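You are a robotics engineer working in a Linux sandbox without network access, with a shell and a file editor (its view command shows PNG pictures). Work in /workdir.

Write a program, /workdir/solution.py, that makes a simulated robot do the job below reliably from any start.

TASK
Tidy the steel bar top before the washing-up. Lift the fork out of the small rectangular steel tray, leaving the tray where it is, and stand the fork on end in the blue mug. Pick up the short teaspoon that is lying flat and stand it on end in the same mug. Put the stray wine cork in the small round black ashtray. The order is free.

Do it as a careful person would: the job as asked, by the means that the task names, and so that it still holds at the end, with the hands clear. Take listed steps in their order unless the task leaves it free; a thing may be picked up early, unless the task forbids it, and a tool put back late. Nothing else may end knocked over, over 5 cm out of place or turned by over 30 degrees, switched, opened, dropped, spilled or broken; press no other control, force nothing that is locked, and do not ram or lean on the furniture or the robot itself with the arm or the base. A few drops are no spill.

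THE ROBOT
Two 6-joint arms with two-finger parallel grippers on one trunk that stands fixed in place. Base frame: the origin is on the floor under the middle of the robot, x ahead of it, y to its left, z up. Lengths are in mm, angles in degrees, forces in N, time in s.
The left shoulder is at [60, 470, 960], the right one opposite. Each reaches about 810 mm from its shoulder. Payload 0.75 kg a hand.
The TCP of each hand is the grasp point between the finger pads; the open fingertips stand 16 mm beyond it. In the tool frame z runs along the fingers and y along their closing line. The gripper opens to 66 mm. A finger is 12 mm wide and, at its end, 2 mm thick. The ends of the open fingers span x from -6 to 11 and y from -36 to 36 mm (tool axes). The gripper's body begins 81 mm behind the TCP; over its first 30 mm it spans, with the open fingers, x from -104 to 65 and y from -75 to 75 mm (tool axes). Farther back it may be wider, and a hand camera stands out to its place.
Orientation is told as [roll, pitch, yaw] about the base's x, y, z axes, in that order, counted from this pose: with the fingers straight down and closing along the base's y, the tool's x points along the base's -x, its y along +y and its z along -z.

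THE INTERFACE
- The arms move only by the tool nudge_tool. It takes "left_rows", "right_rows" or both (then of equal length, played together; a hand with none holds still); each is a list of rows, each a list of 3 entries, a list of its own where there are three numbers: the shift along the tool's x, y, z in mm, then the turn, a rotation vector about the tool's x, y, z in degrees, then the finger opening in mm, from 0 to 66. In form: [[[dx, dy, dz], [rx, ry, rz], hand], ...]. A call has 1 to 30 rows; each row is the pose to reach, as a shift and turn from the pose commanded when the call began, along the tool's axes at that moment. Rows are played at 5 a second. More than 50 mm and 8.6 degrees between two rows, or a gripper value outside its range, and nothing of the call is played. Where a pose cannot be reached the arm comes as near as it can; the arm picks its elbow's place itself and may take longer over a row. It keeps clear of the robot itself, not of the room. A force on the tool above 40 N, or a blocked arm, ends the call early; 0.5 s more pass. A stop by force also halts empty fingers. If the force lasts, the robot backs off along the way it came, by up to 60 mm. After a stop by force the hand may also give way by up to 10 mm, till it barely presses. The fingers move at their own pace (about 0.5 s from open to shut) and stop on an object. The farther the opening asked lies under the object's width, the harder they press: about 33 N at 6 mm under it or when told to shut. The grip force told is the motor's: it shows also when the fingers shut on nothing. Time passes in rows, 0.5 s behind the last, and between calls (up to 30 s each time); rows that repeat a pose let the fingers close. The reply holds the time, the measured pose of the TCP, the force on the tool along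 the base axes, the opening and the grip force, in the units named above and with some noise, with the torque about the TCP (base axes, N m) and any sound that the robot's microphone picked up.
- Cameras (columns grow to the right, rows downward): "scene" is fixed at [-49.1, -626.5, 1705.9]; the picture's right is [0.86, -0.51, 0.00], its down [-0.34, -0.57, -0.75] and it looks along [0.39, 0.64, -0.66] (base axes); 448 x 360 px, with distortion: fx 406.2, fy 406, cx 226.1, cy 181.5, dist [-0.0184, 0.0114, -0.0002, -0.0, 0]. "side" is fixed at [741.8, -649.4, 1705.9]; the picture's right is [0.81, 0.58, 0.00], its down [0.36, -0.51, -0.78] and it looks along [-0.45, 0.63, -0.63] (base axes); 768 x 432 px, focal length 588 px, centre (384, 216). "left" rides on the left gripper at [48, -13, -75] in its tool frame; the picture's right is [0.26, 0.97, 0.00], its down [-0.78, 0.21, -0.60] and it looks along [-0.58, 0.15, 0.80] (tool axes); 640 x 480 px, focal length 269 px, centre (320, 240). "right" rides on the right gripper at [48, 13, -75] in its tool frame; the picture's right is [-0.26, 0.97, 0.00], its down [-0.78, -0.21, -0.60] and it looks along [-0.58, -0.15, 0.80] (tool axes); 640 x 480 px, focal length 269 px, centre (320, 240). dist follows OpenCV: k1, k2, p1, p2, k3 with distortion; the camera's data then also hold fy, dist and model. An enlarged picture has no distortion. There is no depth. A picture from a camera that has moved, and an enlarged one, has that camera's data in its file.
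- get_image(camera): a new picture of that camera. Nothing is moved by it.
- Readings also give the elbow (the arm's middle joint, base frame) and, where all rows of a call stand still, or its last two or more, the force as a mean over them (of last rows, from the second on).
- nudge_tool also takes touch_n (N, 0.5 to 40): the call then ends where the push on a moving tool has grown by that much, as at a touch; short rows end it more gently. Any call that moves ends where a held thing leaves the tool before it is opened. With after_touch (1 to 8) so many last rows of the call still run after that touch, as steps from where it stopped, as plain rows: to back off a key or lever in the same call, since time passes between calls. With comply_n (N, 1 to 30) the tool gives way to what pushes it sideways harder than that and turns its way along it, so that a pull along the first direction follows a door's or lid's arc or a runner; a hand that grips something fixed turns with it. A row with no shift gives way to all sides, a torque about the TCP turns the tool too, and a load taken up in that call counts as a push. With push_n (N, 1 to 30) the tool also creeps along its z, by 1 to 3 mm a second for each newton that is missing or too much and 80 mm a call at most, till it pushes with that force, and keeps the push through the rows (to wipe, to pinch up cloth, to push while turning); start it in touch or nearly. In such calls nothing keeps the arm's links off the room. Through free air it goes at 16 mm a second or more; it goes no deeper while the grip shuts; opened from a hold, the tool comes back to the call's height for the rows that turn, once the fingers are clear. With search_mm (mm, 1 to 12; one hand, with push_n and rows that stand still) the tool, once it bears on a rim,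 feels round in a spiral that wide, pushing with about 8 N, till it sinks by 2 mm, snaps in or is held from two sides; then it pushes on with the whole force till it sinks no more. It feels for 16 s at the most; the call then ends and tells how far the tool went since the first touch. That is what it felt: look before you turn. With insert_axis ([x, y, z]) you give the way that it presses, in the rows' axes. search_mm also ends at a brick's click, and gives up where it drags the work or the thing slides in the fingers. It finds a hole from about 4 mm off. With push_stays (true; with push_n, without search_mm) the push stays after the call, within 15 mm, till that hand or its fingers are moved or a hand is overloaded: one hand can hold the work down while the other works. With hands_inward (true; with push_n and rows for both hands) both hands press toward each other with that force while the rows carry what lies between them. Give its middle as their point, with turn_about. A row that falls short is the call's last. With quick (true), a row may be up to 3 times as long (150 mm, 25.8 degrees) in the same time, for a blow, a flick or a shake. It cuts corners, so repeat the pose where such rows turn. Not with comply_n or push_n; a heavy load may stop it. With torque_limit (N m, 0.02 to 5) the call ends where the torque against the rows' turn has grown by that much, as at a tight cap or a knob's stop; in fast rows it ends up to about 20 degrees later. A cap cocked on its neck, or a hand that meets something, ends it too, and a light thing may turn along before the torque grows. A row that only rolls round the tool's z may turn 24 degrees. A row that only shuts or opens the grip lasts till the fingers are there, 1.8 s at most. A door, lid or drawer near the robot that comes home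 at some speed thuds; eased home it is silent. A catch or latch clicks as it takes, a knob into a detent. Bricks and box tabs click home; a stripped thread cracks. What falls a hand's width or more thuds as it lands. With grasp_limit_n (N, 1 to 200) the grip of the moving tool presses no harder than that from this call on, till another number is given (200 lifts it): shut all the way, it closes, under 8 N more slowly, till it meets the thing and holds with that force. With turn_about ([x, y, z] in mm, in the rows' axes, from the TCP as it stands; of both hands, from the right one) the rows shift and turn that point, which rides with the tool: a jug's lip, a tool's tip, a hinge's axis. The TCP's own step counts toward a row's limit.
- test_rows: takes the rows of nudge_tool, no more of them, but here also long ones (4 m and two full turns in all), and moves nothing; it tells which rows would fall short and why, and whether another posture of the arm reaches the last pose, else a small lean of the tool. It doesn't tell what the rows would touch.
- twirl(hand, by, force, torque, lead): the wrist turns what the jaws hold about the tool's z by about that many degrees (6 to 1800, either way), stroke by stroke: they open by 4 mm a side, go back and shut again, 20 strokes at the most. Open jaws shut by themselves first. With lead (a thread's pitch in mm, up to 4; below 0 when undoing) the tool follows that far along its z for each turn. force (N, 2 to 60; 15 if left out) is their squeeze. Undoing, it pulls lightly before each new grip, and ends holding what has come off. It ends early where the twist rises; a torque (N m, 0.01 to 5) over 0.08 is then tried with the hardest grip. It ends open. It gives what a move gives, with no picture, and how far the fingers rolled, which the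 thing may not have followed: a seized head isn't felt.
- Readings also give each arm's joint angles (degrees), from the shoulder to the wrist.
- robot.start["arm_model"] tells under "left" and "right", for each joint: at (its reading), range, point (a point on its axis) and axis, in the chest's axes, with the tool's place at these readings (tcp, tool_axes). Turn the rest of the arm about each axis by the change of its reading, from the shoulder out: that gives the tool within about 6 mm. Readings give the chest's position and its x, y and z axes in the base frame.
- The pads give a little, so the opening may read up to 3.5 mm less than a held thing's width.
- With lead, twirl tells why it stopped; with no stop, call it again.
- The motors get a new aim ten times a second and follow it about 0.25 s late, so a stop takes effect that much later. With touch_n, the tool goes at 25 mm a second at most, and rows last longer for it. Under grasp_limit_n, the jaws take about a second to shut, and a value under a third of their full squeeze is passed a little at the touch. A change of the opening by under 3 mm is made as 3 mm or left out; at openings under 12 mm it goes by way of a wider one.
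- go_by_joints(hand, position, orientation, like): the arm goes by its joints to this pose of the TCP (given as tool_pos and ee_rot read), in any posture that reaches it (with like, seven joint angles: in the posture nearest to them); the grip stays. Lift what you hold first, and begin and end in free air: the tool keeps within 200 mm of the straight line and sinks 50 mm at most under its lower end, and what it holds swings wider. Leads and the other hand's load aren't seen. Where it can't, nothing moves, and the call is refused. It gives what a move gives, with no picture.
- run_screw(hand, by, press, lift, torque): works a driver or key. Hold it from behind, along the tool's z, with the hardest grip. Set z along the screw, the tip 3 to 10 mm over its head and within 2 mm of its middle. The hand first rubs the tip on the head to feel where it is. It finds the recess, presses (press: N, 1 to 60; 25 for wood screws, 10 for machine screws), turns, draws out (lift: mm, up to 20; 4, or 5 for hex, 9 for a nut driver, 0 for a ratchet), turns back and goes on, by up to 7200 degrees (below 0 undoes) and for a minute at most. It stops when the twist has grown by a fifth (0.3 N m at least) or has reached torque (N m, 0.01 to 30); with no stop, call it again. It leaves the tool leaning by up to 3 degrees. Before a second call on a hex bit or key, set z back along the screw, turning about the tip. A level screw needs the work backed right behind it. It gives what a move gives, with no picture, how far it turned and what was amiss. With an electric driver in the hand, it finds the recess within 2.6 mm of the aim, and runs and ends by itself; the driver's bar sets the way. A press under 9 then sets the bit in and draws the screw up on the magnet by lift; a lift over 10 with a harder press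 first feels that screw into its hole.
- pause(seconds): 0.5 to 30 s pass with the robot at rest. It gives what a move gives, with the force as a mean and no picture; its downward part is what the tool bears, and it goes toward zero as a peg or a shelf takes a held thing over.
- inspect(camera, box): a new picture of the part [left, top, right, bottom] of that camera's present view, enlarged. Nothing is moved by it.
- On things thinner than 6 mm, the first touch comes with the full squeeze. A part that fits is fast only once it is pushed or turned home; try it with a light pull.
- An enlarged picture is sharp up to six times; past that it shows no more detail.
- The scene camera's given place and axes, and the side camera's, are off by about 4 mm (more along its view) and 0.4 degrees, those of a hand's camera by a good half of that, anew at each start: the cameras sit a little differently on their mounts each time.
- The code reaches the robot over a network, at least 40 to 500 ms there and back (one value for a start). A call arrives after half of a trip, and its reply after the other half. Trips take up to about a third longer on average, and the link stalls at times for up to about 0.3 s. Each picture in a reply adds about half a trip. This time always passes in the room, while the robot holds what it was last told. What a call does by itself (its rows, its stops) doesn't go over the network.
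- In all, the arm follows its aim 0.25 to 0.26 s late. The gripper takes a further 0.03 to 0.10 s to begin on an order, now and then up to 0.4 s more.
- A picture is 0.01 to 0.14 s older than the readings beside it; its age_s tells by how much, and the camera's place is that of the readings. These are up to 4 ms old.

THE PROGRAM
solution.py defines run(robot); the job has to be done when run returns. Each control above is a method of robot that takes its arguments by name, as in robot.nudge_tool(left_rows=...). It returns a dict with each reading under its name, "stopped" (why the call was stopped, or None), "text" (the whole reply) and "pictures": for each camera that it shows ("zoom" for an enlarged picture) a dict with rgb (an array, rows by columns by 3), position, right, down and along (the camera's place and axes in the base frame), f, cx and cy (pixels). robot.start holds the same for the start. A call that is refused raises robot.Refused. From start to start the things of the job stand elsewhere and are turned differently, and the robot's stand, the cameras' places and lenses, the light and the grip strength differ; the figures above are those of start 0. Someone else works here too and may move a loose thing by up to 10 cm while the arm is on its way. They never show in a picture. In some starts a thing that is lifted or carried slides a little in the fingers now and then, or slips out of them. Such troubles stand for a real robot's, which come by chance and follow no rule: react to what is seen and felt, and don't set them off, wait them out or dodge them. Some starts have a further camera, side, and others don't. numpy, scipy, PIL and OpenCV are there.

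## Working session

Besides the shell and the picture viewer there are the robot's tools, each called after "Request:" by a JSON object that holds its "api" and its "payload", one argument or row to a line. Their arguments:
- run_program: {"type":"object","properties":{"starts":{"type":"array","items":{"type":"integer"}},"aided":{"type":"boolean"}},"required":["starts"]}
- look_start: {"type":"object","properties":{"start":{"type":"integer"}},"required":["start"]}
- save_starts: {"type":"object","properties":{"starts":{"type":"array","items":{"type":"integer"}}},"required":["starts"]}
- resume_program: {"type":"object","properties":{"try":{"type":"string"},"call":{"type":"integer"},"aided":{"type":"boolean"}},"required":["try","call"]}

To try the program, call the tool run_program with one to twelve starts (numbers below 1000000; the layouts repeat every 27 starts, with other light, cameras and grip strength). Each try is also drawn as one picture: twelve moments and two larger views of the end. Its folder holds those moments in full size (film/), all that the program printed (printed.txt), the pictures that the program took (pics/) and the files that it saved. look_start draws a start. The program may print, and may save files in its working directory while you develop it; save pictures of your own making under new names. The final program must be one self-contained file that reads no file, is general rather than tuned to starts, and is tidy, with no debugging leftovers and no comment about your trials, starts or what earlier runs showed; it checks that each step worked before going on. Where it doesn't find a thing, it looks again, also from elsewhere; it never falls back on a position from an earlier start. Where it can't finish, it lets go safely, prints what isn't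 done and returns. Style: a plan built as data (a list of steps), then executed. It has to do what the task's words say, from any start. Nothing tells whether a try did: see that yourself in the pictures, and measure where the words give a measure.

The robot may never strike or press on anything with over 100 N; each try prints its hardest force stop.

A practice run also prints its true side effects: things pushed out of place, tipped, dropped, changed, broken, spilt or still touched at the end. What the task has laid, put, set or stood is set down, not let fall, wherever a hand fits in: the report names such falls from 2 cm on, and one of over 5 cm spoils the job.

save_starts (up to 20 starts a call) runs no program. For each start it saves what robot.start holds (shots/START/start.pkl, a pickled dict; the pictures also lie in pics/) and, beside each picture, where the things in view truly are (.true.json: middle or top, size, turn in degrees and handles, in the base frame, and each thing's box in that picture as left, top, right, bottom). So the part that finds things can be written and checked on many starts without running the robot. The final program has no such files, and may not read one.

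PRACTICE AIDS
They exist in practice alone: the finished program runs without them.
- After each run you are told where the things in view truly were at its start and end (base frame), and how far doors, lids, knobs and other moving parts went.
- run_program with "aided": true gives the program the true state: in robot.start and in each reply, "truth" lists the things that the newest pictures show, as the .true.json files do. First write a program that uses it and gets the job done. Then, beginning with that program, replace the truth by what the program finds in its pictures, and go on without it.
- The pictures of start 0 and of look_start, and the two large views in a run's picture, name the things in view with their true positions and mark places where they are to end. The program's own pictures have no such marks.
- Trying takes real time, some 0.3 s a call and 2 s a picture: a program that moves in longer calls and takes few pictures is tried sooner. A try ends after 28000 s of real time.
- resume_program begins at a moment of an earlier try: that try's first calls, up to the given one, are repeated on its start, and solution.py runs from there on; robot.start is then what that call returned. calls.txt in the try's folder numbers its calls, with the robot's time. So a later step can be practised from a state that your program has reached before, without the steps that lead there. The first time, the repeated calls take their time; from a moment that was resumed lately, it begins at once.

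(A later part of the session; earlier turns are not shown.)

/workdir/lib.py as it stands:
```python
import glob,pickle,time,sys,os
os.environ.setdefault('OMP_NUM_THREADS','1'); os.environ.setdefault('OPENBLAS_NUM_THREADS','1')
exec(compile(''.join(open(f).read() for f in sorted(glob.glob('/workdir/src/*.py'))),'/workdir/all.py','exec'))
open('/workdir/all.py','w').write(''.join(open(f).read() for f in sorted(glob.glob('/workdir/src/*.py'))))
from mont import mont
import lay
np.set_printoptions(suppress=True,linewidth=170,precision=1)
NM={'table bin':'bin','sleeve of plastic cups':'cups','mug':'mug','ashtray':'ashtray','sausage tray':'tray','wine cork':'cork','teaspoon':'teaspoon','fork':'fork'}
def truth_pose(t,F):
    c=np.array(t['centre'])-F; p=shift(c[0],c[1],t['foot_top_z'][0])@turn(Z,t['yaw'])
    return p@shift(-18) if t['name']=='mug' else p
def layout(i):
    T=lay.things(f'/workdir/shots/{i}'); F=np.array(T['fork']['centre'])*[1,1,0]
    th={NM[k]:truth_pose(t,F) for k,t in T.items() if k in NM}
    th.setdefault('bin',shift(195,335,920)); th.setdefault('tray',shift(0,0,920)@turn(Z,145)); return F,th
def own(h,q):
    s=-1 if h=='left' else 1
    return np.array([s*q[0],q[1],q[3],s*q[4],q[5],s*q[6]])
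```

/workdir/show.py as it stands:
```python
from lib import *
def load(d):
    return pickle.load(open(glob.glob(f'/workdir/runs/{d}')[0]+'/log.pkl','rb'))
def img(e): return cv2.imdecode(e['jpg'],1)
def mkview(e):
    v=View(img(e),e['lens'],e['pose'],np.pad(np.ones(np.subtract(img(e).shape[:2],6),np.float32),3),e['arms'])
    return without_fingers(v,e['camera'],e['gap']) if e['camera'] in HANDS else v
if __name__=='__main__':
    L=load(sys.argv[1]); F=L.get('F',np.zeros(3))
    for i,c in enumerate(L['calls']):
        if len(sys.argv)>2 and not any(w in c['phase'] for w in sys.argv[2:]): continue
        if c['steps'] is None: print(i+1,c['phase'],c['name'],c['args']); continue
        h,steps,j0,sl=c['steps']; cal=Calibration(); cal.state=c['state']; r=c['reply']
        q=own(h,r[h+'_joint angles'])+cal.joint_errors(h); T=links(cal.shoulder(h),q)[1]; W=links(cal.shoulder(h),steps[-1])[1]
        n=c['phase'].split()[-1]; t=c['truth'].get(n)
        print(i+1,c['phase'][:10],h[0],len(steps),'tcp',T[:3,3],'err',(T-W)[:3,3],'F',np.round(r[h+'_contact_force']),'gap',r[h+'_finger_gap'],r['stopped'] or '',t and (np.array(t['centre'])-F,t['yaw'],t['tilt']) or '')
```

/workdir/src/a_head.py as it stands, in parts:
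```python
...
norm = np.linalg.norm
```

Request:
{"api": "run_program", "payload": {
  "starts": [9,10,11,12,13,14,15,16,17],
  "aided": true
}}

```text
start 9: the program ran to its end; ended at 227 s after 127 calls; force stops 0; side effects: none; picture: runs/009_start9/film.png
truly, at the start (base frame, mm): fork middle [470.0, -280.0, 935.0], turned 178.0 degrees; mug middle [704.0, -138.0, 968.0], turned -51.0 degrees; teaspoon middle [404.0, -117.0, 927.0], turned 8.0 degrees; wine cork middle [427.0, 17.0, 931.0], turned 163.0 degrees; ashtray middle [367.0, 194.0, 934.0], turned 96.0 degrees; white beer tap middle [520.0, 485.0, 1275.0], turned to -0.0 degrees (shut 0.0, open 50.0); amber beer tap middle [520.0, 640.0, 1275.0], turned to 0.0 degrees (shut 0.0, open 50.0); dark beer tap middle [520.0, 285.0, 1275.0], turned to 0.0 degrees (shut 0.0, open 50.0); sausage tray middle [470.0, -280.0, 932.0], turned 145.0 degrees; cherry beer tap middle [520.0, 175.0, 1275.0], turned to -0.0 degrees (shut 0.0, open 50.0); blonde beer tap middle [520.0, 790.0, 1275.0], turned to -0.0 degrees (shut 0.0, open 50.0); sleeve of plastic cups middle [575.0, 200.0, 1020.0], turned 0.0 degrees; spray bottle trigger middle [675.0, 263.0, 1113.0], turned to -0.0 degrees (shut 0.0, open 20.0)
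truly, at the end (base frame, mm): fork middle [709.0, -108.0, 1007.0], turned -132.0 degrees; mug middle [702.0, -140.0, 968.0], turned -50.0 degrees; teaspoon middle [705.0, -104.0, 993.0], turned -116.0 degrees; wine cork middle [367.0, 195.0, 939.0], turned -84.0 degrees; ashtray middle [366.0, 193.0, 934.0], turned 96.0 degrees; white beer tap middle [520.0, 485.0, 1275.0], turned to -0.0 degrees (shut 0.0, open 50.0); amber beer tap middle [520.0, 640.0, 1275.0], turned to 0.0 degrees (shut 0.0, open 50.0); dark beer tap middle [520.0, 285.0, 1275.0], turned to 0.0 degrees (shut 0.0, open 50.0); sausage tray middle [470.0, -282.0, 932.0], turned 144.0 degrees; cherry beer tap middle [520.0, 175.0, 1275.0], turned to -0.0 degrees (shut 0.0, open 50.0); blonde beer tap middle [520.0, 790.0, 1275.0], turned to -0.0 degrees (shut 0.0, open 50.0); sleeve of plastic cups middle [575.0, 200.0, 1020.0], turned 0.0 degrees; sink spout middle [652.0, -652.0, 1035.0], turned to -26.0 degrees (shut -42.0, open 42.0); spray bottle trigger middle [675.0, 263.0, 1113.0], turned to -0.0 degrees (shut 0.0, open 20.0)
truly, parts that move: white beer tap turns from 0 (shut) to 50 (open) degrees: -0 at the start, -0 to -0 on the way, -0 at the end; amber beer tap turns from 0 (shut) to 50 (open) degrees: 0 at the start, 0 to 0 on the way, 0 at the end; dark beer tap turns from 0 (shut) to 50 (open) degrees: 0 at the start, 0 to 0 on the way, 0 at the end; cherry beer tap turns from 0 (shut) to 50 (open) degrees: -0 at the start, -0 to -0 on the way, -0 at the end; blonde beer tap turns from 0 (shut) to 50 (open) degrees: -0 at the start, -0 to -0 on the way, -0 at the end; spray bottle trigger turns from 0 (shut) to 20 (open) degrees: -0 at the start, -0 to -0 on the way, -0 at the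 end; sink spout turns from -42 (shut) to 42 (open) degrees: -26 at the start, -26 to -26 on the way, -26 at the end
cork left 38 
cork left 31 
teaspoon right 23 
teaspoon right 18 
fork right 23 
fork right 18 
cpu 21 calls 127

start 10: the program ran to its end; ended at 286 s after 162 calls; force stops 0; side effects: none; picture: runs/009_start10/film.png
truly, at the start (base frame, mm): fork middle [470.0, -180.0, 935.0], turned 178.0 degrees; mug middle [587.0, -10.0, 968.0], turned 0.0 degrees; teaspoon middle [425.0, -3.0, 927.0], turned 166.0 degrees; wine cork middle [364.0, 140.0, 931.0], turned -104.0 degrees; ashtray middle [486.0, 199.0, 934.0], turned 70.0 degrees; dark beer tap middle [520.0, 385.0, 1275.0], turned to 0.0 degrees (shut 0.0, open 50.0); cherry beer tap middle [520.0, 275.0, 1275.0], turned to -0.0 degrees (shut 0.0, open 50.0); sleeve of plastic cups middle [575.0, 300.0, 1020.0], turned 0.0 degrees; sink spout middle [652.0, -552.0, 1035.0], turned to -26.0 degrees (shut -42.0, open 42.0); spray bottle trigger middle [675.0, 363.0, 1113.0], turned to -0.0 degrees (shut 0.0, open 20.0); sausage tray middle [470.0, -180.0, 932.0], turned 145.0 degrees; spray bottle middle [685.0, 335.0, 1039.0], turned -70.0 degrees
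truly, at the end (base frame, mm): fork middle [593.0, -4.0, 1007.0], turned -165.0 degrees; mug middle [585.0, -11.0, 968.0], turned -2.0 degrees; teaspoon middle [593.0, -28.0, 994.0], turned -173.0 degrees; wine cork middle [481.0, 199.0, 939.0], turned -96.0 degrees; ashtray middle [482.0, 199.0, 934.0], turned 70.0 degrees; dark beer tap middle [520.0, 385.0, 1275.0], turned to 0.0 degrees (shut 0.0, open 50.0); cherry beer tap middle [520.0, 275.0, 1275.0], turned to -0.0 degrees (shut 0.0, open 50.0); sleeve of plastic cups middle [575.0, 300.0, 1020.0], turned 0.0 degrees; sink spout middle [652.0, -552.0, 1035.0], turned to -26.0 degrees (shut -42.0, open 42.0); sausage tray middle [473.0, -174.0, 932.0], turned 146.0 degrees
truly, parts that move: dark beer tap turns from 0 (shut) to 50 (open) degrees: 0 at the start, 0 to 0 on the way, 0 at the end; cherry beer tap turns from 0 (shut) to 50 (open) degrees: -0 at the start, -0 to -0 on the way, -0 at the end; sink spout turns from -42 (shut) to 42 (open) degrees: -26 at the start, -26 to -26 on the way, -26 at the end; spray bottle trigger turns from 0 (shut) to 20 (open) degrees: -0 at the start, -0 to -0 on the way, -0 at the end; hot tap turns from 0 (shut) to 180 (open) degrees: 0 at the start, 0 to 0 on the way, 0 at the end
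cork left 25 
cork left 20 
teaspoon left 67 detour
teaspoon left 62 detour
teaspoon the teaspoon was laid down to take a better grip
teaspoon left 12 
teaspoon left 12 
teaspoon the left arm has no free way
fork right 24 
fork right 19 
cpu 36 calls 162

start 11: the program ran to its end; ended at 247 s after 130 calls; force stops 0; side effects: none; picture: runs/009_start11/film.png
truly, at the start (base frame, mm): fork middle [420.0, -230.0, 935.0], turned 178.0 degrees; mug middle [618.0, -62.0, 968.0], turned 113.0 degrees; teaspoon middle [370.0, -70.0, 927.0], turned -180.0 degrees; wine cork middle [424.0, 192.0, 931.0], turned -16.0 degrees; ashtray middle [386.0, 4.0, 934.0], turned -78.0 degrees; white beer tap middle [470.0, 535.0, 1275.0], turned to -0.0 degrees (shut 0.0, open 50.0); dark beer tap middle [470.0, 335.0, 1275.0], turned to 0.0 degrees (shut 0.0, open 50.0); amber beer tap middle [470.0, 690.0, 1275.0], turned to 0.0 degrees (shut 0.0, open 50.0); cherry beer tap middle [470.0, 225.0, 1275.0], turned to -0.0 degrees (shut 0.0, open 50.0); sleeve of plastic cups middle [525.0, 250.0, 1020.0], turned 0.0 degrees; sink spout middle [602.0, -602.0, 1035.0], turned to -26.0 degrees (shut -42.0, open 42.0); sausage tray middle [420.0, -230.0, 932.0], turned 145.0 degrees; spray bottle trigger middle [625.0, 313.0, 1113.0], turned to -0.0 degrees (shut 0.0, open 20.0); spray bottle middle [635.0, 285.0, 1039.0], turned -70.0 degrees; blonde beer tap middle [470.0, 840.0, 1275.0], turned to -0.0 degrees (shut 0.0, open 50.0); hot tap middle [679.0, -581.0, 967.0], turned to 0.0 degrees (shut 0.0, open 180.0)
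truly, at the end (base frame, mm): fork middle [649.0, -79.0, 1008.0], turned -177.0 degrees; mug middle [616.0, -62.0, 968.0], turned 114.0 degrees; teaspoon middle [648.0, -72.0, 992.0], turned -166.0 degrees; wine cork middle [382.0, 8.0, 939.0], turned -32.0 degrees; ashtray middle [386.0, 5.0, 934.0], turned -78.0 degrees; white beer tap middle [470.0, 535.0, 1275.0], turned to -0.0 degrees (shut 0.0, open 50.0); dark beer tap middle [470.0, 335.0, 1275.0], turned to 0.0 degrees (shut 0.0, open 50.0); amber beer tap middle [470.0, 690.0, 1275.0], turned to 0.0 degrees (shut 0.0, open 50.0); cherry beer tap middle [470.0, 225.0, 1275.0], turned to -0.0 degrees (shut 0.0, open 50.0); sleeve of plastic cups middle [525.0, 250.0, 1020.0], turned 0.0 degrees; sink spout middle [602.0, -602.0, 1035.0], turned to -26.0 degrees (shut -42.0, open 42.0); sausage tray middle [420.0, -230.0, 932.0], turned 145.0 degrees; spray bottle trigger middle [625.0, 313.0, 1113.0], turned to -0.0 degrees (shut 0.0, open 20.0); blonde beer tap middle [470.0, 840.0, 1275.0], turned to -0.0 degrees (shut 0.0, open 50.0); spray bottle middle [635.0, 285.0, 1039.0], turned -70.0 degrees
truly, parts that move: white beer tap turns from 0 (shut) to 50 (open) degrees: -0 at the start, -0 to -0 on the way, -0 at the end; dark beer tap turns from 0 (shut) to 50 (open) degrees: 0 at the start, 0 to 0 on the way, 0 at the end; amber beer tap turns from 0 (shut) to 50 (open) degrees: 0 at the start, 0 to 0 on the way, 0 at the end; cherry beer tap turns from 0 (shut) to 50 (open) degrees: -0 at the start, -0 to -0 on the way, -0 at the end; sink spout turns from -42 (shut) to 42 (open) degrees: -26 at the start, -26 to -26 on the way, -26 at the end; spray bottle trigger turns from 0 (shut) to 20 (open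) degrees: -0 at the start, -0 to -0 on the way, -0 at the end; blonde beer tap turns from 0 (shut) to 50 (open) degrees: -0 at the start, -0 to -0 on the way, -0 at the end; hot tap turns from 0 (shut) to 180 (open) degrees: 0 at the start, 0 to 0 on the way, 0 at the end
cork left 41 
cork left 36 
teaspoon right 34 
teaspoon right 29 
fork right 12 
fork right 7 
cpu 22 calls 130

start 12: the program ran to its end; ended at 292 s after 196 calls; force stops 0; side effects: none; picture: runs/009_start12/film.png
truly, at the start (base frame, mm): fork middle [420.0, -230.0, 935.0], turned 178.0 degrees; mug middle [610.0, -134.0, 968.0], turned -84.0 degrees; teaspoon middle [390.0, -25.0, 927.0], turned -163.0 degrees; wine cork middle [330.0, 75.0, 931.0], turned 83.0 degrees; ashtray middle [417.0, 235.0, 934.0], turned 73.0 degrees; dark beer tap middle [470.0, 335.0, 1275.0], turned to 0.0 degrees (shut 0.0, open 50.0); cherry beer tap middle [470.0, 225.0, 1275.0], turned to -0.0 degrees (shut 0.0, open 50.0); sleeve of plastic cups middle [525.0, 250.0, 1020.0], turned 0.0 degrees; sink spout middle [602.0, -602.0, 1035.0], turned to -26.0 degrees (shut -42.0, open 42.0); sausage tray middle [420.0, -230.0, 932.0], turned 145.0 degrees; spray bottle middle [635.0, 285.0, 1039.0], turned -70.0 degrees; hot tap middle [679.0, -581.0, 967.0], turned to 0.0 degrees (shut 0.0, open 180.0)
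truly, at the end (base frame, mm): fork middle [635.0, -106.0, 1007.0], turned -151.0 degrees; mug middle [615.0, -135.0, 968.0], turned -82.0 degrees; teaspoon middle [635.0, -110.0, 990.0], turned 140.0 degrees; wine cork middle [414.0, 238.0, 939.0], turned -122.0 degrees; ashtray middle [416.0, 234.0, 934.0], turned 71.0 degrees; dark beer tap middle [470.0, 335.0, 1275.0], turned to 0.0 degrees (shut 0.0, open 50.0); cherry beer tap middle [470.0, 225.0, 1275.0], turned to -0.0 degrees (shut 0.0, open 50.0); sleeve of plastic cups middle [525.0, 250.0, 1020.0], turned 0.0 degrees; sink spout middle [602.0, -602.0, 1035.0], turned to -26.0 degrees (shut -42.0, open 42.0); sausage tray middle [420.0, -230.0, 932.0], turned 145.0 degrees; spray bottle middle [635.0, 285.0, 1039.0], turned -70.0 degrees
truly, parts that move: dark beer tap turns from 0 (shut) to 50 (open) degrees: 0 at the start, 0 to 0 on the way, 0 at the end; cherry beer tap turns from 0 (shut) to 50 (open) degrees: -0 at the start, -0 to -0 on the way, -0 at the end; sink spout turns from -42 (shut) to 42 (open) degrees: -26 at the start, -26 to -26 on the way, -26 at the end; hot tap turns from 0 (shut) to 180 (open) degrees: 0 at the start, 0 to 0 on the way, 0 at the end; spray bottle trigger turns from 0 (shut) to 20 (open) degrees: -0 at the start, -0 to -0 on the way, -0 at the end
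cork left 34 
cork left 29 
teaspoon right 55 
teaspoon right 46 
teaspoon the fingers do not hold the teaspoon
teaspoon right 46 
teaspoon right 45 
teaspoon the fingers do not hold the teaspoon
teaspoon right 44 
teaspoon right 44 
teaspoon the fingers do not hold the teaspoon
teaspoon right 44 
teaspoon right 39 
teaspoon the fingers do not hold the teaspoon
teaspoon right 39 
teaspoon right 38 
fork right 11 
fork right 6 
cpu 35 calls 196

start 13: the program ran to its end; ended at 226 s after 111 calls; force stops 0; side effects: fork is still touched; picture: runs/009_start13/film.png
truly, at the start (base frame, mm): fork middle [420.0, -230.0, 935.0], turned 178.0 degrees; mug middle [537.0, -60.0, 968.0], turned 0.0 degrees; teaspoon middle [353.0, -53.0, 927.0], turned -172.0 degrees; wine cork middle [429.0, 131.0, 931.0], turned -176.0 degrees; ashtray middle [320.0, 177.0, 934.0], turned -56.0 degrees; white beer tap middle [470.0, 535.0, 1275.0], turned to -0.0 degrees (shut 0.0, open 50.0); dark beer tap middle [470.0, 335.0, 1275.0], turned to 0.0 degrees (shut 0.0, open 50.0); cherry beer tap middle [470.0, 225.0, 1275.0], turned to -0.0 degrees (shut 0.0, open 50.0); sleeve of plastic cups middle [525.0, 250.0, 1020.0], turned 0.0 degrees; sink spout middle [602.0, -602.0, 1035.0], turned to -26.0 degrees (shut -42.0, open 42.0); sausage tray middle [420.0, -230.0, 932.0], turned 145.0 degrees; spray bottle middle [635.0, 285.0, 1039.0], turned -70.0 degrees; hot tap middle [679.0, -581.0, 967.0], turned to 0.0 degrees (shut 0.0, open 180.0)
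truly, at the end (base frame, mm): fork middle [249.0, -472.0, 1170.0], turned 180.0 degrees; mug middle [525.0, -48.0, 968.0], turned 3.0 degrees; teaspoon middle [526.0, -54.0, 989.0], turned 179.0 degrees; wine cork middle [321.0, 177.0, 939.0], turned -117.0 degrees; ashtray middle [319.0, 178.0, 934.0], turned -56.0 degrees; white beer tap middle [470.0, 535.0, 1275.0], turned to -0.0 degrees (shut 0.0, open 50.0); dark beer tap middle [470.0, 335.0, 1275.0], turned to 0.0 degrees (shut 0.0, open 50.0); cherry beer tap middle [470.0, 225.0, 1275.0], turned to -0.0 degrees (shut 0.0, open 50.0); sleeve of plastic cups middle [525.0, 250.0, 1020.0], turned 0.0 degrees; sink spout middle [602.0, -602.0, 1035.0], turned to -26.0 degrees (shut -42.0, open 42.0); sausage tray middle [420.0, -230.0, 932.0], turned 145.0 degrees; spray bottle middle [635.0, 285.0, 1039.0], turned -70.0 degrees
truly, parts that move: white beer tap turns from 0 (shut) to 50 (open) degrees: -0 at the start, -0 to -0 on the way, -0 at the end; dark beer tap turns from 0 (shut) to 50 (open) degrees: 0 at the start, 0 to 0 on the way, 0 at the end; cherry beer tap turns from 0 (shut) to 50 (open) degrees: -0 at the start, -0 to -0 on the way, -0 at the end; sink spout turns from -42 (shut) to 42 (open) degrees: -26 at the start, -26 to -26 on the way, -26 at the end; hot tap turns from 0 (shut) to 180 (open) degrees: 0 at the start, 0 to 0 on the way, 0 at the end; spray bottle trigger turns from 0 (shut) to 20 (open) degrees: -0 at the start, -0 to -0 on the way, -0 at the end
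cork left 30 
cork left 25 
teaspoon right 31 
teaspoon right 26 
fork right 11 
fork right 6 
fork the right arm has no free way
fork the right arm has no free way
fork the right arm has no free way
fork the right arm has no free way
fork the right arm has no free way
fork the right arm has no free way
fork the right arm has no free way
cpu 42 calls 111

start 14: the program ran to its end; ended at 334 s after 177 calls; force stops 0; side effects: none; picture: runs/009_start14/film.png
truly, at the start (base frame, mm): fork middle [470.0, -280.0, 935.0], turned 178.0 degrees; mug middle [696.0, -177.0, 968.0], turned -94.0 degrees; teaspoon middle [481.0, -93.0, 927.0], turned 164.0 degrees; wine cork middle [394.0, 32.0, 931.0], turned -110.0 degrees; ashtray middle [417.0, 152.0, 934.0], turned 39.0 degrees; white beer tap middle [520.0, 485.0, 1275.0], turned to -0.0 degrees (shut 0.0, open 50.0); amber beer tap middle [520.0, 640.0, 1275.0], turned to 0.0 degrees (shut 0.0, open 50.0); dark beer tap middle [520.0, 285.0, 1275.0], turned to 0.0 degrees (shut 0.0, open 50.0); sausage tray middle [470.0, -280.0, 932.0], turned 145.0 degrees; cherry beer tap middle [520.0, 175.0, 1275.0], turned to -0.0 degrees (shut 0.0, open 50.0); blonde beer tap middle [520.0, 790.0, 1275.0], turned to -0.0 degrees (shut 0.0, open 50.0); sleeve of plastic cups middle [575.0, 200.0, 1020.0], turned 0.0 degrees
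truly, at the end (base frame, mm): fork middle [721.0, -167.0, 1007.0], turned 167.0 degrees; mug middle [695.0, -177.0, 968.0], turned -94.0 degrees; teaspoon middle [724.0, -160.0, 993.0], turned -161.0 degrees; wine cork middle [417.0, 154.0, 939.0], turned -66.0 degrees; ashtray middle [413.0, 154.0, 934.0], turned 40.0 degrees; white beer tap middle [520.0, 485.0, 1275.0], turned to -0.0 degrees (shut 0.0, open 50.0); amber beer tap middle [520.0, 640.0, 1275.0], turned to 0.0 degrees (shut 0.0, open 50.0); dark beer tap middle [520.0, 285.0, 1275.0], turned to 0.0 degrees (shut 0.0, open 50.0); sausage tray middle [471.0, -276.0, 932.0], turned 146.0 degrees; cherry beer tap middle [520.0, 175.0, 1275.0], turned to -0.0 degrees (shut 0.0, open 50.0); blonde beer tap middle [520.0, 790.0, 1275.0], turned to -0.0 degrees (shut 0.0, open 50.0); sleeve of plastic cups middle [575.0, 200.0, 1020.0], turned 0.0 degrees; sink spout middle [652.0, -652.0, 1035.0], turned to -26.0 degrees (shut -42.0, open 42.0)
truly, parts that move: white beer tap turns from 0 (shut) to 50 (open) degrees: -0 at the start, -0 to -0 on the way, -0 at the end; amber beer tap turns from 0 (shut) to 50 (open) degrees: 0 at the start, 0 to 0 on the way, 0 at the end; dark beer tap turns from 0 (shut) to 50 (open) degrees: 0 at the start, 0 to 0 on the way, 0 at the end; cherry beer tap turns from 0 (shut) to 50 (open) degrees: -0 at the start, -0 to -0 on the way, -0 at the end; blonde beer tap turns from 0 (shut) to 50 (open) degrees: -0 at the start, -0 to -0 on the way, -0 at the end; spray bottle trigger turns from 0 (shut) to 20 (open) degrees: -0 at the start, -0 to -0 on the way, -0 at the end; sink spout turns from -42 (shut) to 42 (open) degrees: -26 at the start, -26 to -26 on the way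, -26 at the end; hot tap turns from 0 (shut) to 180 (open) degrees: 0 at the start, 0 to 0 on the way, 0 at the end
cork left 32 
cork left 27 
teaspoon right 76 detour
teaspoon right 71 detour
teaspoon the fingers do not hold the teaspoon
teaspoon right 71 detour
teaspoon right 71 detour
teaspoon the teaspoon was laid down to take a better grip
teaspoon right 20 
teaspoon right 20 
fork right 19 
fork right 14 
cpu 33 calls 177

start 15: the program ran to its end; ended at 264 s after 114 calls; force stops 0; side effects: fork is still touched; picture: runs/009_start15/film.png
truly, at the start (base frame, mm): fork middle [420.0, -230.0, 935.0], turned 178.0 degrees; mug middle [537.0, -60.0, 968.0], turned 0.0 degrees; teaspoon middle [396.0, -35.0, 927.0], turned -14.0 degrees; wine cork middle [405.0, 73.0, 931.0], turned -97.0 degrees; ashtray middle [388.0, 203.0, 934.0], turned -154.0 degrees; white beer tap middle [470.0, 535.0, 1275.0], turned to -0.0 degrees (shut 0.0, open 50.0); dark beer tap middle [470.0, 335.0, 1275.0], turned to 0.0 degrees (shut 0.0, open 50.0); amber beer tap middle [470.0, 690.0, 1275.0], turned to 0.0 degrees (shut 0.0, open 50.0); cherry beer tap middle [470.0, 225.0, 1275.0], turned to -0.0 degrees (shut 0.0, open 50.0); sleeve of plastic cups middle [525.0, 250.0, 1020.0], turned 0.0 degrees; sink spout middle [602.0, -602.0, 1035.0], turned to -26.0 degrees (shut -42.0, open 42.0); sausage tray middle [420.0, -230.0, 932.0], turned 145.0 degrees; spray bottle trigger middle [625.0, 313.0, 1113.0], turned to -0.0 degrees (shut 0.0, open 20.0); spray bottle middle [635.0, 285.0, 1039.0], turned -70.0 degrees; blonde beer tap middle [470.0, 840.0, 1275.0], turned to -0.0 degrees (shut 0.0, open 50.0); hot tap middle [679.0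, -581.0, 967.0], turned to 0.0 degrees (shut 0.0, open 180.0)
truly, at the end (base frame, mm): fork middle [256.0, -475.0, 1170.0], turned -180.0 degrees; mug middle [537.0, -60.0, 968.0], turned 0.0 degrees; teaspoon middle [541.0, -58.0, 990.0], turned -170.0 degrees; wine cork middle [386.0, 207.0, 939.0], turned -36.0 degrees; ashtray middle [386.0, 205.0, 934.0], turned -155.0 degrees; white beer tap middle [470.0, 535.0, 1275.0], turned to -0.0 degrees (shut 0.0, open 50.0); dark beer tap middle [470.0, 335.0, 1275.0], turned to 0.0 degrees (shut 0.0, open 50.0); amber beer tap middle [470.0, 690.0, 1275.0], turned to 0.0 degrees (shut 0.0, open 50.0); cherry beer tap middle [470.0, 225.0, 1275.0], turned to -0.0 degrees (shut 0.0, open 50.0); sleeve of plastic cups middle [525.0, 250.0, 1020.0], turned 0.0 degrees; sink spout middle [602.0, -602.0, 1035.0], turned to -26.0 degrees (shut -42.0, open 42.0); spray bottle trigger middle [625.0, 313.0, 1113.0], turned to -0.0 degrees (shut 0.0, open 20.0); sausage tray middle [420.0, -230.0, 932.0], turned 145.0 degrees; blonde beer tap middle [470.0, 840.0, 1275.0], turned to -0.0 degrees (shut 0.0, open 50.0); spray bottle middle [635.0, 285.0, 1039.0], turned -70.0 degrees
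truly, parts that move: white beer tap turns from 0 (shut) to 50 (open) degrees: -0 at the start, -0 to -0 on the way, -0 at the end; dark beer tap turns from 0 (shut) to 50 (open) degrees: 0 at the start, 0 to 0 on the way, 0 at the end; amber beer tap turns from 0 (shut) to 50 (open) degrees: 0 at the start, 0 to 0 on the way, 0 at the end; cherry beer tap turns from 0 (shut) to 50 (open) degrees: -0 at the start, -0 to -0 on the way, -0 at the end; sink spout turns from -42 (shut) to 42 (open) degrees: -26 at the start, -26 to -26 on the way, -26 at the end; spray bottle trigger turns from 0 (shut) to 20 (open) degrees: -0 at the start, -0 to -0 on the way, -0 at the end; blonde beer tap turns from 0 (shut) to 50 (open) degrees: -0 at the start, -0 to -0 on the way, -0 at the end; hot tap turns from 0 (shut) to 180 (open) degrees: 0 at the start, 0 to 0 on the way, 0 at the end
cork left 29 
cork left 24 
teaspoon right 14 
teaspoon right 9 
fork right 11 
fork right 6 
fork the right arm has no free way
fork the right arm has no free way
fork the right arm has no free way
fork the right arm has no free way
fork the right arm has no free way
fork the right arm has no free way
fork the right arm has no free way
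cpu 38 calls 114

start 16: the program ran to its end; ended at 198 s after 111 calls; force stops 0; side effects: none; picture: runs/009_start16/film.png
truly, at the start (base frame, mm): fork middle [420.0, -230.0, 935.0], turned 178.0 degrees; mug middle [628.0, -55.0, 968.0], turned -161.0 degrees; teaspoon middle [370.0, -70.0, 927.0], turned -180.0 degrees; wine cork middle [336.0, -16.0, 931.0], turned 50.0 degrees; ashtray middle [425.0, 140.0, 934.0], turned 43.0 degrees; white beer tap middle [470.0, 535.0, 1275.0], turned to -0.0 degrees (shut 0.0, open 50.0); dark beer tap middle [470.0, 335.0, 1275.0], turned to 0.0 degrees (shut 0.0, open 50.0); cherry beer tap middle [470.0, 225.0, 1275.0], turned to -0.0 degrees (shut 0.0, open 50.0); sleeve of plastic cups middle [525.0, 250.0, 1020.0], turned 0.0 degrees; sausage tray middle [420.0, -230.0, 932.0], turned 145.0 degrees; spray bottle trigger middle [625.0, 313.0, 1113.0], turned to -0.0 degrees (shut 0.0, open 20.0); spray bottle middle [635.0, 285.0, 1039.0], turned -70.0 degrees
truly, at the end (base frame, mm): fork middle [627.0, -71.0, 1006.0], turned 54.0 degrees; mug middle [628.0, -55.0, 968.0], turned -161.0 degrees; teaspoon middle [572.0, -145.0, 927.0], turned 40.0 degrees; wine cork middle [421.0, 139.0, 939.0], turned 132.0 degrees; ashtray middle [423.0, 140.0, 934.0], turned 42.0 degrees; white beer tap middle [470.0, 535.0, 1275.0], turned to -0.0 degrees (shut 0.0, open 50.0); dark beer tap middle [470.0, 335.0, 1275.0], turned to 0.0 degrees (shut 0.0, open 50.0); cherry beer tap middle [470.0, 225.0, 1275.0], turned to -0.0 degrees (shut 0.0, open 50.0); sleeve of plastic cups middle [525.0, 250.0, 1020.0], turned 0.0 degrees; sink spout middle [602.0, -602.0, 1035.0], turned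 to -26.0 degrees (shut -42.0, open 42.0); spray bottle trigger middle [625.0, 313.0, 1113.0], turned to -0.0 degrees (shut 0.0, open 20.0); sausage tray middle [420.0, -230.0, 932.0], turned 145.0 degrees; spray bottle middle [635.0, 285.0, 1039.0], turned -70.0 degrees
truly, parts that move: white beer tap turns from 0 (shut) to 50 (open) degrees: -0 at the start, -0 to -0 on the way, -0 at the end; dark beer tap turns from 0 (shut) to 50 (open) degrees: 0 at the start, 0 to 0 on the way, 0 at the end; cherry beer tap turns from 0 (shut) to 50 (open) degrees: -0 at the start, -0 to -0 on the way, -0 at the end; spray bottle trigger turns from 0 (shut) to 20 (open) degrees: -0 at the start, -0 to -0 on the way, -0 at the end; sink spout turns from -42 (shut) to 42 (open) degrees: -26 at the start, -26 to -26 on the way, -26 at the end; hot tap turns from 0 (shut) to 180 (open) degrees: 0 at the start, 0 to 0 on the way, 0 at the end; amber beer tap turns from 0 (shut) to 50 (open) degrees: 0 at the start, 0 to 0 on the way, 0 at the end
cork left 42 
cork left 37 
teaspoon right 39 
teaspoon right 35 
teaspoon the right arm has no free way
teaspoon the right arm has no free way
teaspoon the right arm has no free way
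teaspoon the right arm has no free way
teaspoon the right arm has no free way
teaspoon the right arm has no free way
teaspoon the right arm has no free way
fork right 30 
fork right 25 
cpu 38 calls 111

start 17: the program ran to its end; ended at 345 s after 197 calls; force stops 0; side effects: none; picture: runs/009_start17/film.png
truly, at the start (base frame, mm): fork middle [420.0, -230.0, 935.0], turned 178.0 degrees; mug middle [630.0, -66.0, 968.0], turned 12.0 degrees; teaspoon middle [407.0, -24.0, 927.0], turned -54.0 degrees; wine cork middle [407.0, 166.0, 931.0], turned -91.0 degrees; ashtray middle [315.0, 171.0, 934.0], turned 96.0 degrees; white beer tap middle [470.0, 535.0, 1275.0], turned to -0.0 degrees (shut 0.0, open 50.0); dark beer tap middle [470.0, 335.0, 1275.0], turned to 0.0 degrees (shut 0.0, open 50.0); amber beer tap middle [470.0, 690.0, 1275.0], turned to 0.0 degrees (shut 0.0, open 50.0); cherry beer tap middle [470.0, 225.0, 1275.0], turned to -0.0 degrees (shut 0.0, open 50.0); sleeve of plastic cups middle [525.0, 250.0, 1020.0], turned 0.0 degrees; sink spout middle [602.0, -602.0, 1035.0], turned to -26.0 degrees (shut -42.0, open 42.0); sausage tray middle [420.0, -230.0, 932.0], turned 145.0 degrees; spray bottle trigger middle [625.0, 313.0, 1113.0], turned to -0.0 degrees (shut 0.0, open 20.0); spray bottle middle [635.0, 285.0, 1039.0], turned -70.0 degrees; hot tap middle [679.0, -581.0, 967.0], turned to 0.0 degrees (shut 0.0, open 180.0)
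truly, at the end (base frame, mm): fork middle [631.0, -64.0, 1011.0], turned -163.0 degrees; mug middle [628.0, -66.0, 968.0], turned 14.0 degrees; teaspoon middle [634.0, -64.0, 991.0], turned -169.0 degrees; wine cork middle [320.0, 170.0, 939.0], turned -99.0 degrees; ashtray middle [313.0, 172.0, 934.0], turned 96.0 degrees; white beer tap middle [470.0, 535.0, 1275.0], turned to -0.0 degrees (shut 0.0, open 50.0); dark beer tap middle [470.0, 335.0, 1275.0], turned to 0.0 degrees (shut 0.0, open 50.0); amber beer tap middle [470.0, 690.0, 1275.0], turned to 0.0 degrees (shut 0.0, open 50.0); cherry beer tap middle [470.0, 225.0, 1275.0], turned to -0.0 degrees (shut 0.0, open 50.0); sleeve of plastic cups middle [525.0, 250.0, 1020.0], turned 0.0 degrees; spray bottle trigger middle [625.0, 313.0, 1113.0], turned to -0.0 degrees (shut 0.0, open 20.0); sink spout middle [602.0, -602.0, 1035.0], turned to -26.0 degrees (shut -42.0, open 42.0); sausage tray middle [420.0, -230.0, 932.0], turned 145.0 degrees; spray bottle middle [635.0, 285.0, 1039.0], turned -70.0 degrees
truly, parts that move: white beer tap turns from 0 (shut) to 50 (open) degrees: -0 at the start, -0 to -0 on the way, -0 at the end; dark beer tap turns from 0 (shut) to 50 (open) degrees: 0 at the start, 0 to 0 on the way, 0 at the end; amber beer tap turns from 0 (shut) to 50 (open) degrees: 0 at the start, 0 to 0 on the way, 0 at the end; cherry beer tap turns from 0 (shut) to 50 (open) degrees: -0 at the start, -0 to -0 on the way, -0 at the end; sink spout turns from -42 (shut) to 42 (open) degrees: -26 at the start, -26 to -26 on the way, -26 at the end; spray bottle trigger turns from 0 (shut) to 20 (open) degrees: -0 at the start, -0 to -0 on the way, -0 at the end; hot tap turns from 0 (shut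) to 180 (open) degrees: 0 at the start, 0 to 0 on the way, 0 at the end
cork left 29 
cork left 24 
teaspoon left 67 detour
teaspoon left 62 detour
teaspoon the fingers do not hold the teaspoon
teaspoon left 62 detour
teaspoon left 62 detour
teaspoon the fingers do not hold the teaspoon
teaspoon left 62 detour
teaspoon left 62 detour
teaspoon the teaspoon was laid down to take a better grip
teaspoon right 21 
teaspoon right 15 
fork right 12 
fork right 7 
cpu 41 calls 197
```

```bash
cd /workdir && python show.py 009_start12 "take teaspoon" | cut -c1-190 | head -42; python show.py 009_start17 "take teaspoon" | cut -c1-190 | head -30
```

```text
67 take teasp r 6 tcp [  2.3 215.2 959.6] err [-1.8 -0.9 -1.5] F [2. 4. 6.] gap 30.0  (array([-30., 205., 927.]), -163.0, 0)
68 take teasp r 5 tcp [ 11.5 216.9 943.3] err [ 0.9 -1.2 -0.7] F [-14. -18.  -3.] gap 30.0  (array([-30., 205., 927.]), -163.0, 0)
69 take teasp r 1 tcp [ 12.9 218.8 943.3] err [1.3 2.  0. ] F [1. 1. 6.] gap 30.0  (array([-30., 205., 927.]), -163.0, 0)
70 take teasp r 1 tcp [ 13.5 218.7 942.5] err [ 0.7 -0.1 -0.9] F [-2. -2.  4.] gap 30.0  (array([-30., 205., 927.]), -163.0, 0)
71 take teasp r 1 tcp [ 13.7 219.  942.6] err [0.2 0.3 0.1] F [1. 3. 7.] gap 0.0  (array([-30., 204., 927.]), -163.0, 1)
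83 take teasp r 6 tcp [  3.4 211.9 959.4] err [-0.7 -3.2 -1.6] F [1. 3. 6.] gap 30.0  (array([-30., 204., 927.]), -163.0, 0)
84 take teasp r 5 tcp [  8.3 218.6 943.7] err [-2.3  1.5 -0.4] F [-16. -21.  -3.] gap 30.0  (array([-30., 204., 927.]), -163.0, 0)
85 take teasp r 1 tcp [ 10.  219.3 941. ] err [ 1.7  0.7 -2.7] F [-13. -15.  -1.] gap 30.0  (array([-30., 204., 927.]), -163.0, 0)
86 take teasp r 1 tcp [ 11.3 221.3 942.1] err [1.3 2.  1.1] F [0. 2. 6.] gap 30.0  (array([-30., 204., 927.]), -163.0, 0)
87 take teasp r 1 tcp [ 11.4 220.8 941.5] err [ 0.1 -0.5 -0.5] F [2. 2. 7.] gap 0.0  (array([-30., 205., 927.]), -161.0, 2)
99 take teasp r 6 tcp [  3.7 211.8 960.9] err [-1.4 -1.3 -0.2] F [3. 4. 7.] gap 30.0  (array([-29., 202., 927.]), -163.0, 13)
100 take teasp r 6 tcp [ 10.1 215.9 943.5] err [-1.5  0.8 -0.5] F [-15. -19.  -3.] gap 30.0  (array([-29., 202., 927.]), -163.0, 13)
101 take teasp r 1 tcp [ 12.2 217.2 943.5] err [2.1 1.3 0. ] F [-2. -1.  4.] gap 30.0  (array([-29., 202., 927.]), -163.0, 13)
102 take teasp r 1 tcp [ 12.9 218.4 942.8] err [ 0.7  1.1 -0.7] F [0. 3. 6.] gap 30.0  (array([-29., 202., 927.]), -163.0, 13)
103 take teasp r 1 tcp [ 12.9 218.3 941.8] err [-0.1 -0.  -1. ] F [4. 5. 8.] gap 0.0  (array([-29., 200., 927.]), -163.0, 5)
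115 take teasp r 6 tcp [  6.2 195.4 958.8] err [-2.2 -0.5 -2.2] F [1. 2. 6.] gap 30.0  (array([-26., 186., 927.]), -165.0, 5)
116 take teasp r 5 tcp [ 14.7 197.2 944.2] err [-0.4 -0.6  0.2] F [-14. -18.  -4.] gap 30.0  (array([-26., 186., 927.]), -165.0, 5)
117 take teasp r 1 tcp [ 15.6 198.5 942.6] err [ 0.9  1.4 -1.6] F [ -8. -10.   2.] gap 30.0  (array([-26., 186., 927.]), -165.0, 5)
118 take teasp r 1 tcp [ 16.9 198.7 941.8] err [ 1.3  0.2 -0.8] F [-4. -2.  4.] gap 30.0  (array([-26., 186., 927.]), -165.0, 5)
119 take teasp r 1 tcp [ 17.9 199.6 942.1] err [1.  0.9 0.3] F [1. 2. 5.] gap 0.0  (array([-26., 186., 927.]), -165.0, 1)
131 take teasp r 6 tcp [ 10.2 191.4 962.3] err [0.6 1.6 1.2] F [1. 4. 6.] gap 30.0  (array([-25., 181., 927.]), -167.0, 13)
132 take teasp r 6 tcp [ 16.4 190.1 944. ] err [-0.  -1.3 -0. ] F [-1. -0.  5.] gap 30.0  (array([-25., 181., 927.]), -167.0, 13)
133 take teasp r 1 tcp [ 16.4 190.3 942.1] err [ 0.1  0.2 -2. ] F [3. 2. 6.] gap 30.0  (array([-25., 181., 927.]), -167.0, 13)
134 take teasp r 1 tcp [ 16.1 190.1 938.4] err [-0.3 -0.2 -3.7] F [2. 5. 7.] gap 30.0  (array([-25., 181., 927.]), -167.0, 13)
135 take teasp r 1 tcp [ 16.3 190.4 937.5] err [ 0.2  0.3 -0.9] F [ 1.  2. 10.] gap 30.2  (array([-25., 181., 927.]), -167.0, 13)
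136 take teasp r 1 tcp [ 16.5 190.6 937.6] err [0.2 0.3 0.1] F [ 5.  8. 18.] gap 30.5  (array([-25., 181., 927.]), -167.0, 13)
137 take teasp r 1 tcp [ 18.4 190.2 938.2] err [ 2.  -0.5  0.6] F [ 0. -1.  9.] gap 7.3  (array([-23., 179., 927.]), -169.0, 1)
138 take teasp r 8 tcp [  1.5 187.9 978.1] err [ -2.2   1.4 -13. ] F [ 1. -0. -8.] gap 7.3  (array([-40., 177., 968.]), -169.0, 2)
139 take teaspoon get_image {'camera': 'right'}
66 take teasp l 6 tcp [-41.9 248.1 963.1] err [-0.7 -0.8  3.3] F [-9. 10. -1.] gap 29.9  (array([-13., 206., 927.]), -54.0, 0)
67 take teasp l 6 tcp [-35.8 240.4 943.4] err [-0.5 -0.3 -0.6] F [-11.  14.  -0.] gap 29.9  (array([-13., 206., 927.]), -54.0, 0)
68 take teasp l 1 tcp [-35.1 239.3 943. ] err [ 0.7 -1.  -0.4] F [-7.  9.  2.] gap 29.9  (array([-13., 206., 927.]), -54.0, 0)
69 take teasp l 1 tcp [-33.4 238.7 942.3] err [ 1.6 -0.6 -0.8] F [-1. -0.  6.] gap 29.9  (array([-13., 206., 927.]), -54.0, 0)
70 take teasp l 1 tcp [-33.5 238.8 941.3] err [-0.  0. -1.] F [-4.  7.  2.] gap 0.0  (array([-13., 206., 927.]), -54.0, 0)
83 take teasp l 6 tcp [-42.6 249.5 961. ] err [-1.4  0.6  1.1] F [-3.  6.  3.] gap 29.9  (array([-13., 206., 927.]), -54.0, 0)
84 take teasp l 6 tcp [-33.8 239.8 944.9] err [ 1.4 -0.9  0.8] F [-11.  14.  -2.] gap 29.9  (array([-13., 206., 927.]), -54.0, 0)
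85 take teasp l 1 tcp [-33.1 238.8 944.4] err [ 0.7 -1.  -0.4] F [-6.  8.  1.] gap 29.9  (array([-13., 206., 927.]), -54.0, 0)
86 take teasp l 1 tcp [-31.5 237.7 943.3] err [ 1.6 -1.1 -1.1] F [-0. -2.  5.] gap 29.9  (array([-13., 206., 927.]), -54.0, 0)
87 take teasp l 1 tcp [-31.5 237.7 942.3] err [-0.  0. -1.] F [-3.  4.  3.] gap 0.0  (array([-12., 206., 927.]), -54.0, 0)
100 take teasp l 6 tcp [-40.2 248.8 964.2] err [ 0.  -0.1  4.3] F [-10.  15.  -2.] gap 29.9  (array([-12., 206., 927.]), -54.0, 0)
101 take teasp l 6 tcp [-34.4 240.5 943.7] err [-0.1 -0.2 -0.4] F [-10.  13.  -0.] gap 29.9  (array([-12., 206., 927.]), -54.0, 0)
102 take teasp l 1 tcp [-33.7 239.5 942.3] err [ 0.7 -1.  -1.4] F [-6.  6.  3.] gap 29.9  (array([-12., 206., 927.]), -54.0, 0)
103 take teasp l 1 tcp [-32.8 238.2 941. ] err [ 0.9 -1.2 -1.3] F [-1.  2.  5.] gap 29.9  (array([-12., 206., 927.]), -54.0, 0)
104 take teasp l 1 tcp [-32.3 237.6 940. ] err [ 0.5 -0.6 -1.1] F [ 1. -2.  6.] gap 29.9  (array([-12., 206., 927.]), -54.0, 0)
105 take teasp l 1 tcp [-32.1 237.2 939.8] err [ 0.3 -0.4 -0.2] F [ 1. -2.  9.] gap 7.2  (array([-12., 206., 927.]), -54.0, 0)
106 take teasp l 8 tcp [-48.  258.8 979.6] err [ -2.5   2.7 -10.1] F [ 10. -17.  -0.] gap 7.2  (array([-28., 228., 966.]), -54.0, 1)
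107 take teaspoon get_image {'camera': 'left'}
130 take teasp r 6 tcp [-68.1 228.4 959.5] err [ 0.1 -0.9 -1.6] F [-2. -3.  2.] gap 29.9  (array([-24., 228., 927.]), 0.0, 0)
131 take teasp r 5 tcp [-61.4 229.5 943.8] err [-0.   0.2 -0.2] F [0. 1. 5.] gap 29.9  (array([-24., 228., 927.]), 0.0, 0)
132 take teasp r 1 tcp [-61.2 230.1 941.9] err [ 0.2  0.6 -1.9] F [1. 2. 7.] gap 29.9  (array([-24., 228., 927.]), 0.0, 0)
133 take teasp r 1 tcp [-61.1 229.8 938.9] err [ 0.1 -0.3 -3.1] F [2. 3. 6.] gap 29.9  (array([-24., 228., 927.]), 0.0, 0)
134 take teasp r 1 tcp [-61.3 229.6 935.3] err [-0.2 -0.2 -3.6] F [2. 4. 7.] gap 29.9  (array([-24., 228., 927.]), 0.0, 0)
135 take teasp r 1 tcp [-60.9 229.7 934.9] err [ 0.4  0.1 -0.4] F [ 5. 12. 15.] gap 29.2  (array([-24., 228., 927.]), 0.0, 0)
136 take teasp r 1 tcp [-60.6 229.9 935.9] err [0.4 0.2 1. ] F [ 3. 10. 17.] gap 29.2  (array([-24., 228., 927.]), 0.0, 0)
137 take teasp r 1 tcp [-60.7 230.7 935. ] err [-0.1  0.8 -0.9] F [ 5. 12. 16.] gap 6.8  (array([-23., 231., 927.]), 1.0, 9)
138 take teasp r 8 tcp [-77.4 230.7 976. ] err [ -0.9   0.4 -11.6] F [ 2.  3. -9.] gap 6.8  (array([-39., 230., 968.]), 1.0, 9)
139 take teaspoon get_image {'camera': 'right'}
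```

```bash
cd /workdir && cat > t17.py <<'EOF'
from show import *
# every change of a thing's true place while it is not in the hand
for d in sorted(glob.glob('runs/'+sys.argv[1])):
    L=load(d[5:]); last={}; out=[]
    for i,c in enumerate(L['calls']):
        held={l[0] for l in (c['load'] or {}).values() if l}
        for n,t in c['truth'].items():
            p=np.array(t['centre'])
            if n in last and n not in held and norm(p-last[n][0])>float(sys.argv[2]) and not last[n][2]: out.append(f"{n}@{last[n][1]}-{i+1}({c['phase']}) {(p-last[n][0]).round().astype(int).tolist()}")
            last[n]=p,i+1,n in held
    print(d[5:],'; '.join(out))
EOF
python t17.py '00[689]*' 5.5
```

```text
006_start0 teaspoon@47-48(pick teaspoon) [0, -8, 4]; teaspoon@48-49(pick teaspoon) [-1, -10, -4]
008_start1 tray@80-81(pick fork) [2, 8, 0]; teaspoon@93-94(place fork) [-12, -1, -5]
008_start2 cork@16-17(pick cork) [55, 19, 0]; teaspoon@97-98(place fork) [15, -10, 2]
008_start3 cork@23-24(pick cork) [-11, 2, 2]
008_start4 teaspoon@48-49(pick teaspoon) [-4, -5, 0]
008_start5 cork@16-17(pick cork) [2, 70, 0]
008_start6 teaspoon@79-80(place fork) [1, -8, 2]
008_start7 teaspoon@93-94(place fork) [7, 10, 2]
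008_start8 cork@16-17(pick cork) [60, -44, 0]; cork@17-18(pick cork) [12, -8, 0]; tray@84-85(pick fork) [2, 11, 0]
009_start10 teaspoon@59-60(approach teaspoon) [45, 82, 0]; tray@139-140(take fork) [2, 6, 0]; teaspoon@147-148(lower fork) [8, -5, 4]
009_start11 cork@25-26(approach cork) [-57, 53, 0]
009_start12 teaspoon@103-104(recover teaspoon) [4, -13, 0]; mug@151-152(release teaspoon) [-15, 4, 10]; mug@152-153(release teaspoon) [20, -5, -10]; teaspoon@152-153(release teaspoon) [23, -9, -10]; teaspoon@179-180(lower fork) [4, 6, 0]; teaspoon@180-181(lower fork) [7, 6, 2]
009_start13 cork@26-27(approach cork) [-41, -31, 0]; mug@87-88(release teaspoon) [-12, 9, 0]
009_start14 
009_start15 
009_start16 
009_start17 
009_start9 teaspoon@61-62(approach teaspoon) [74, 12, 0]; teaspoon@62-63(approach teaspoon) [12, 2, 0]; teaspoon@112-113(lower fork) [8, -1, 1]
```

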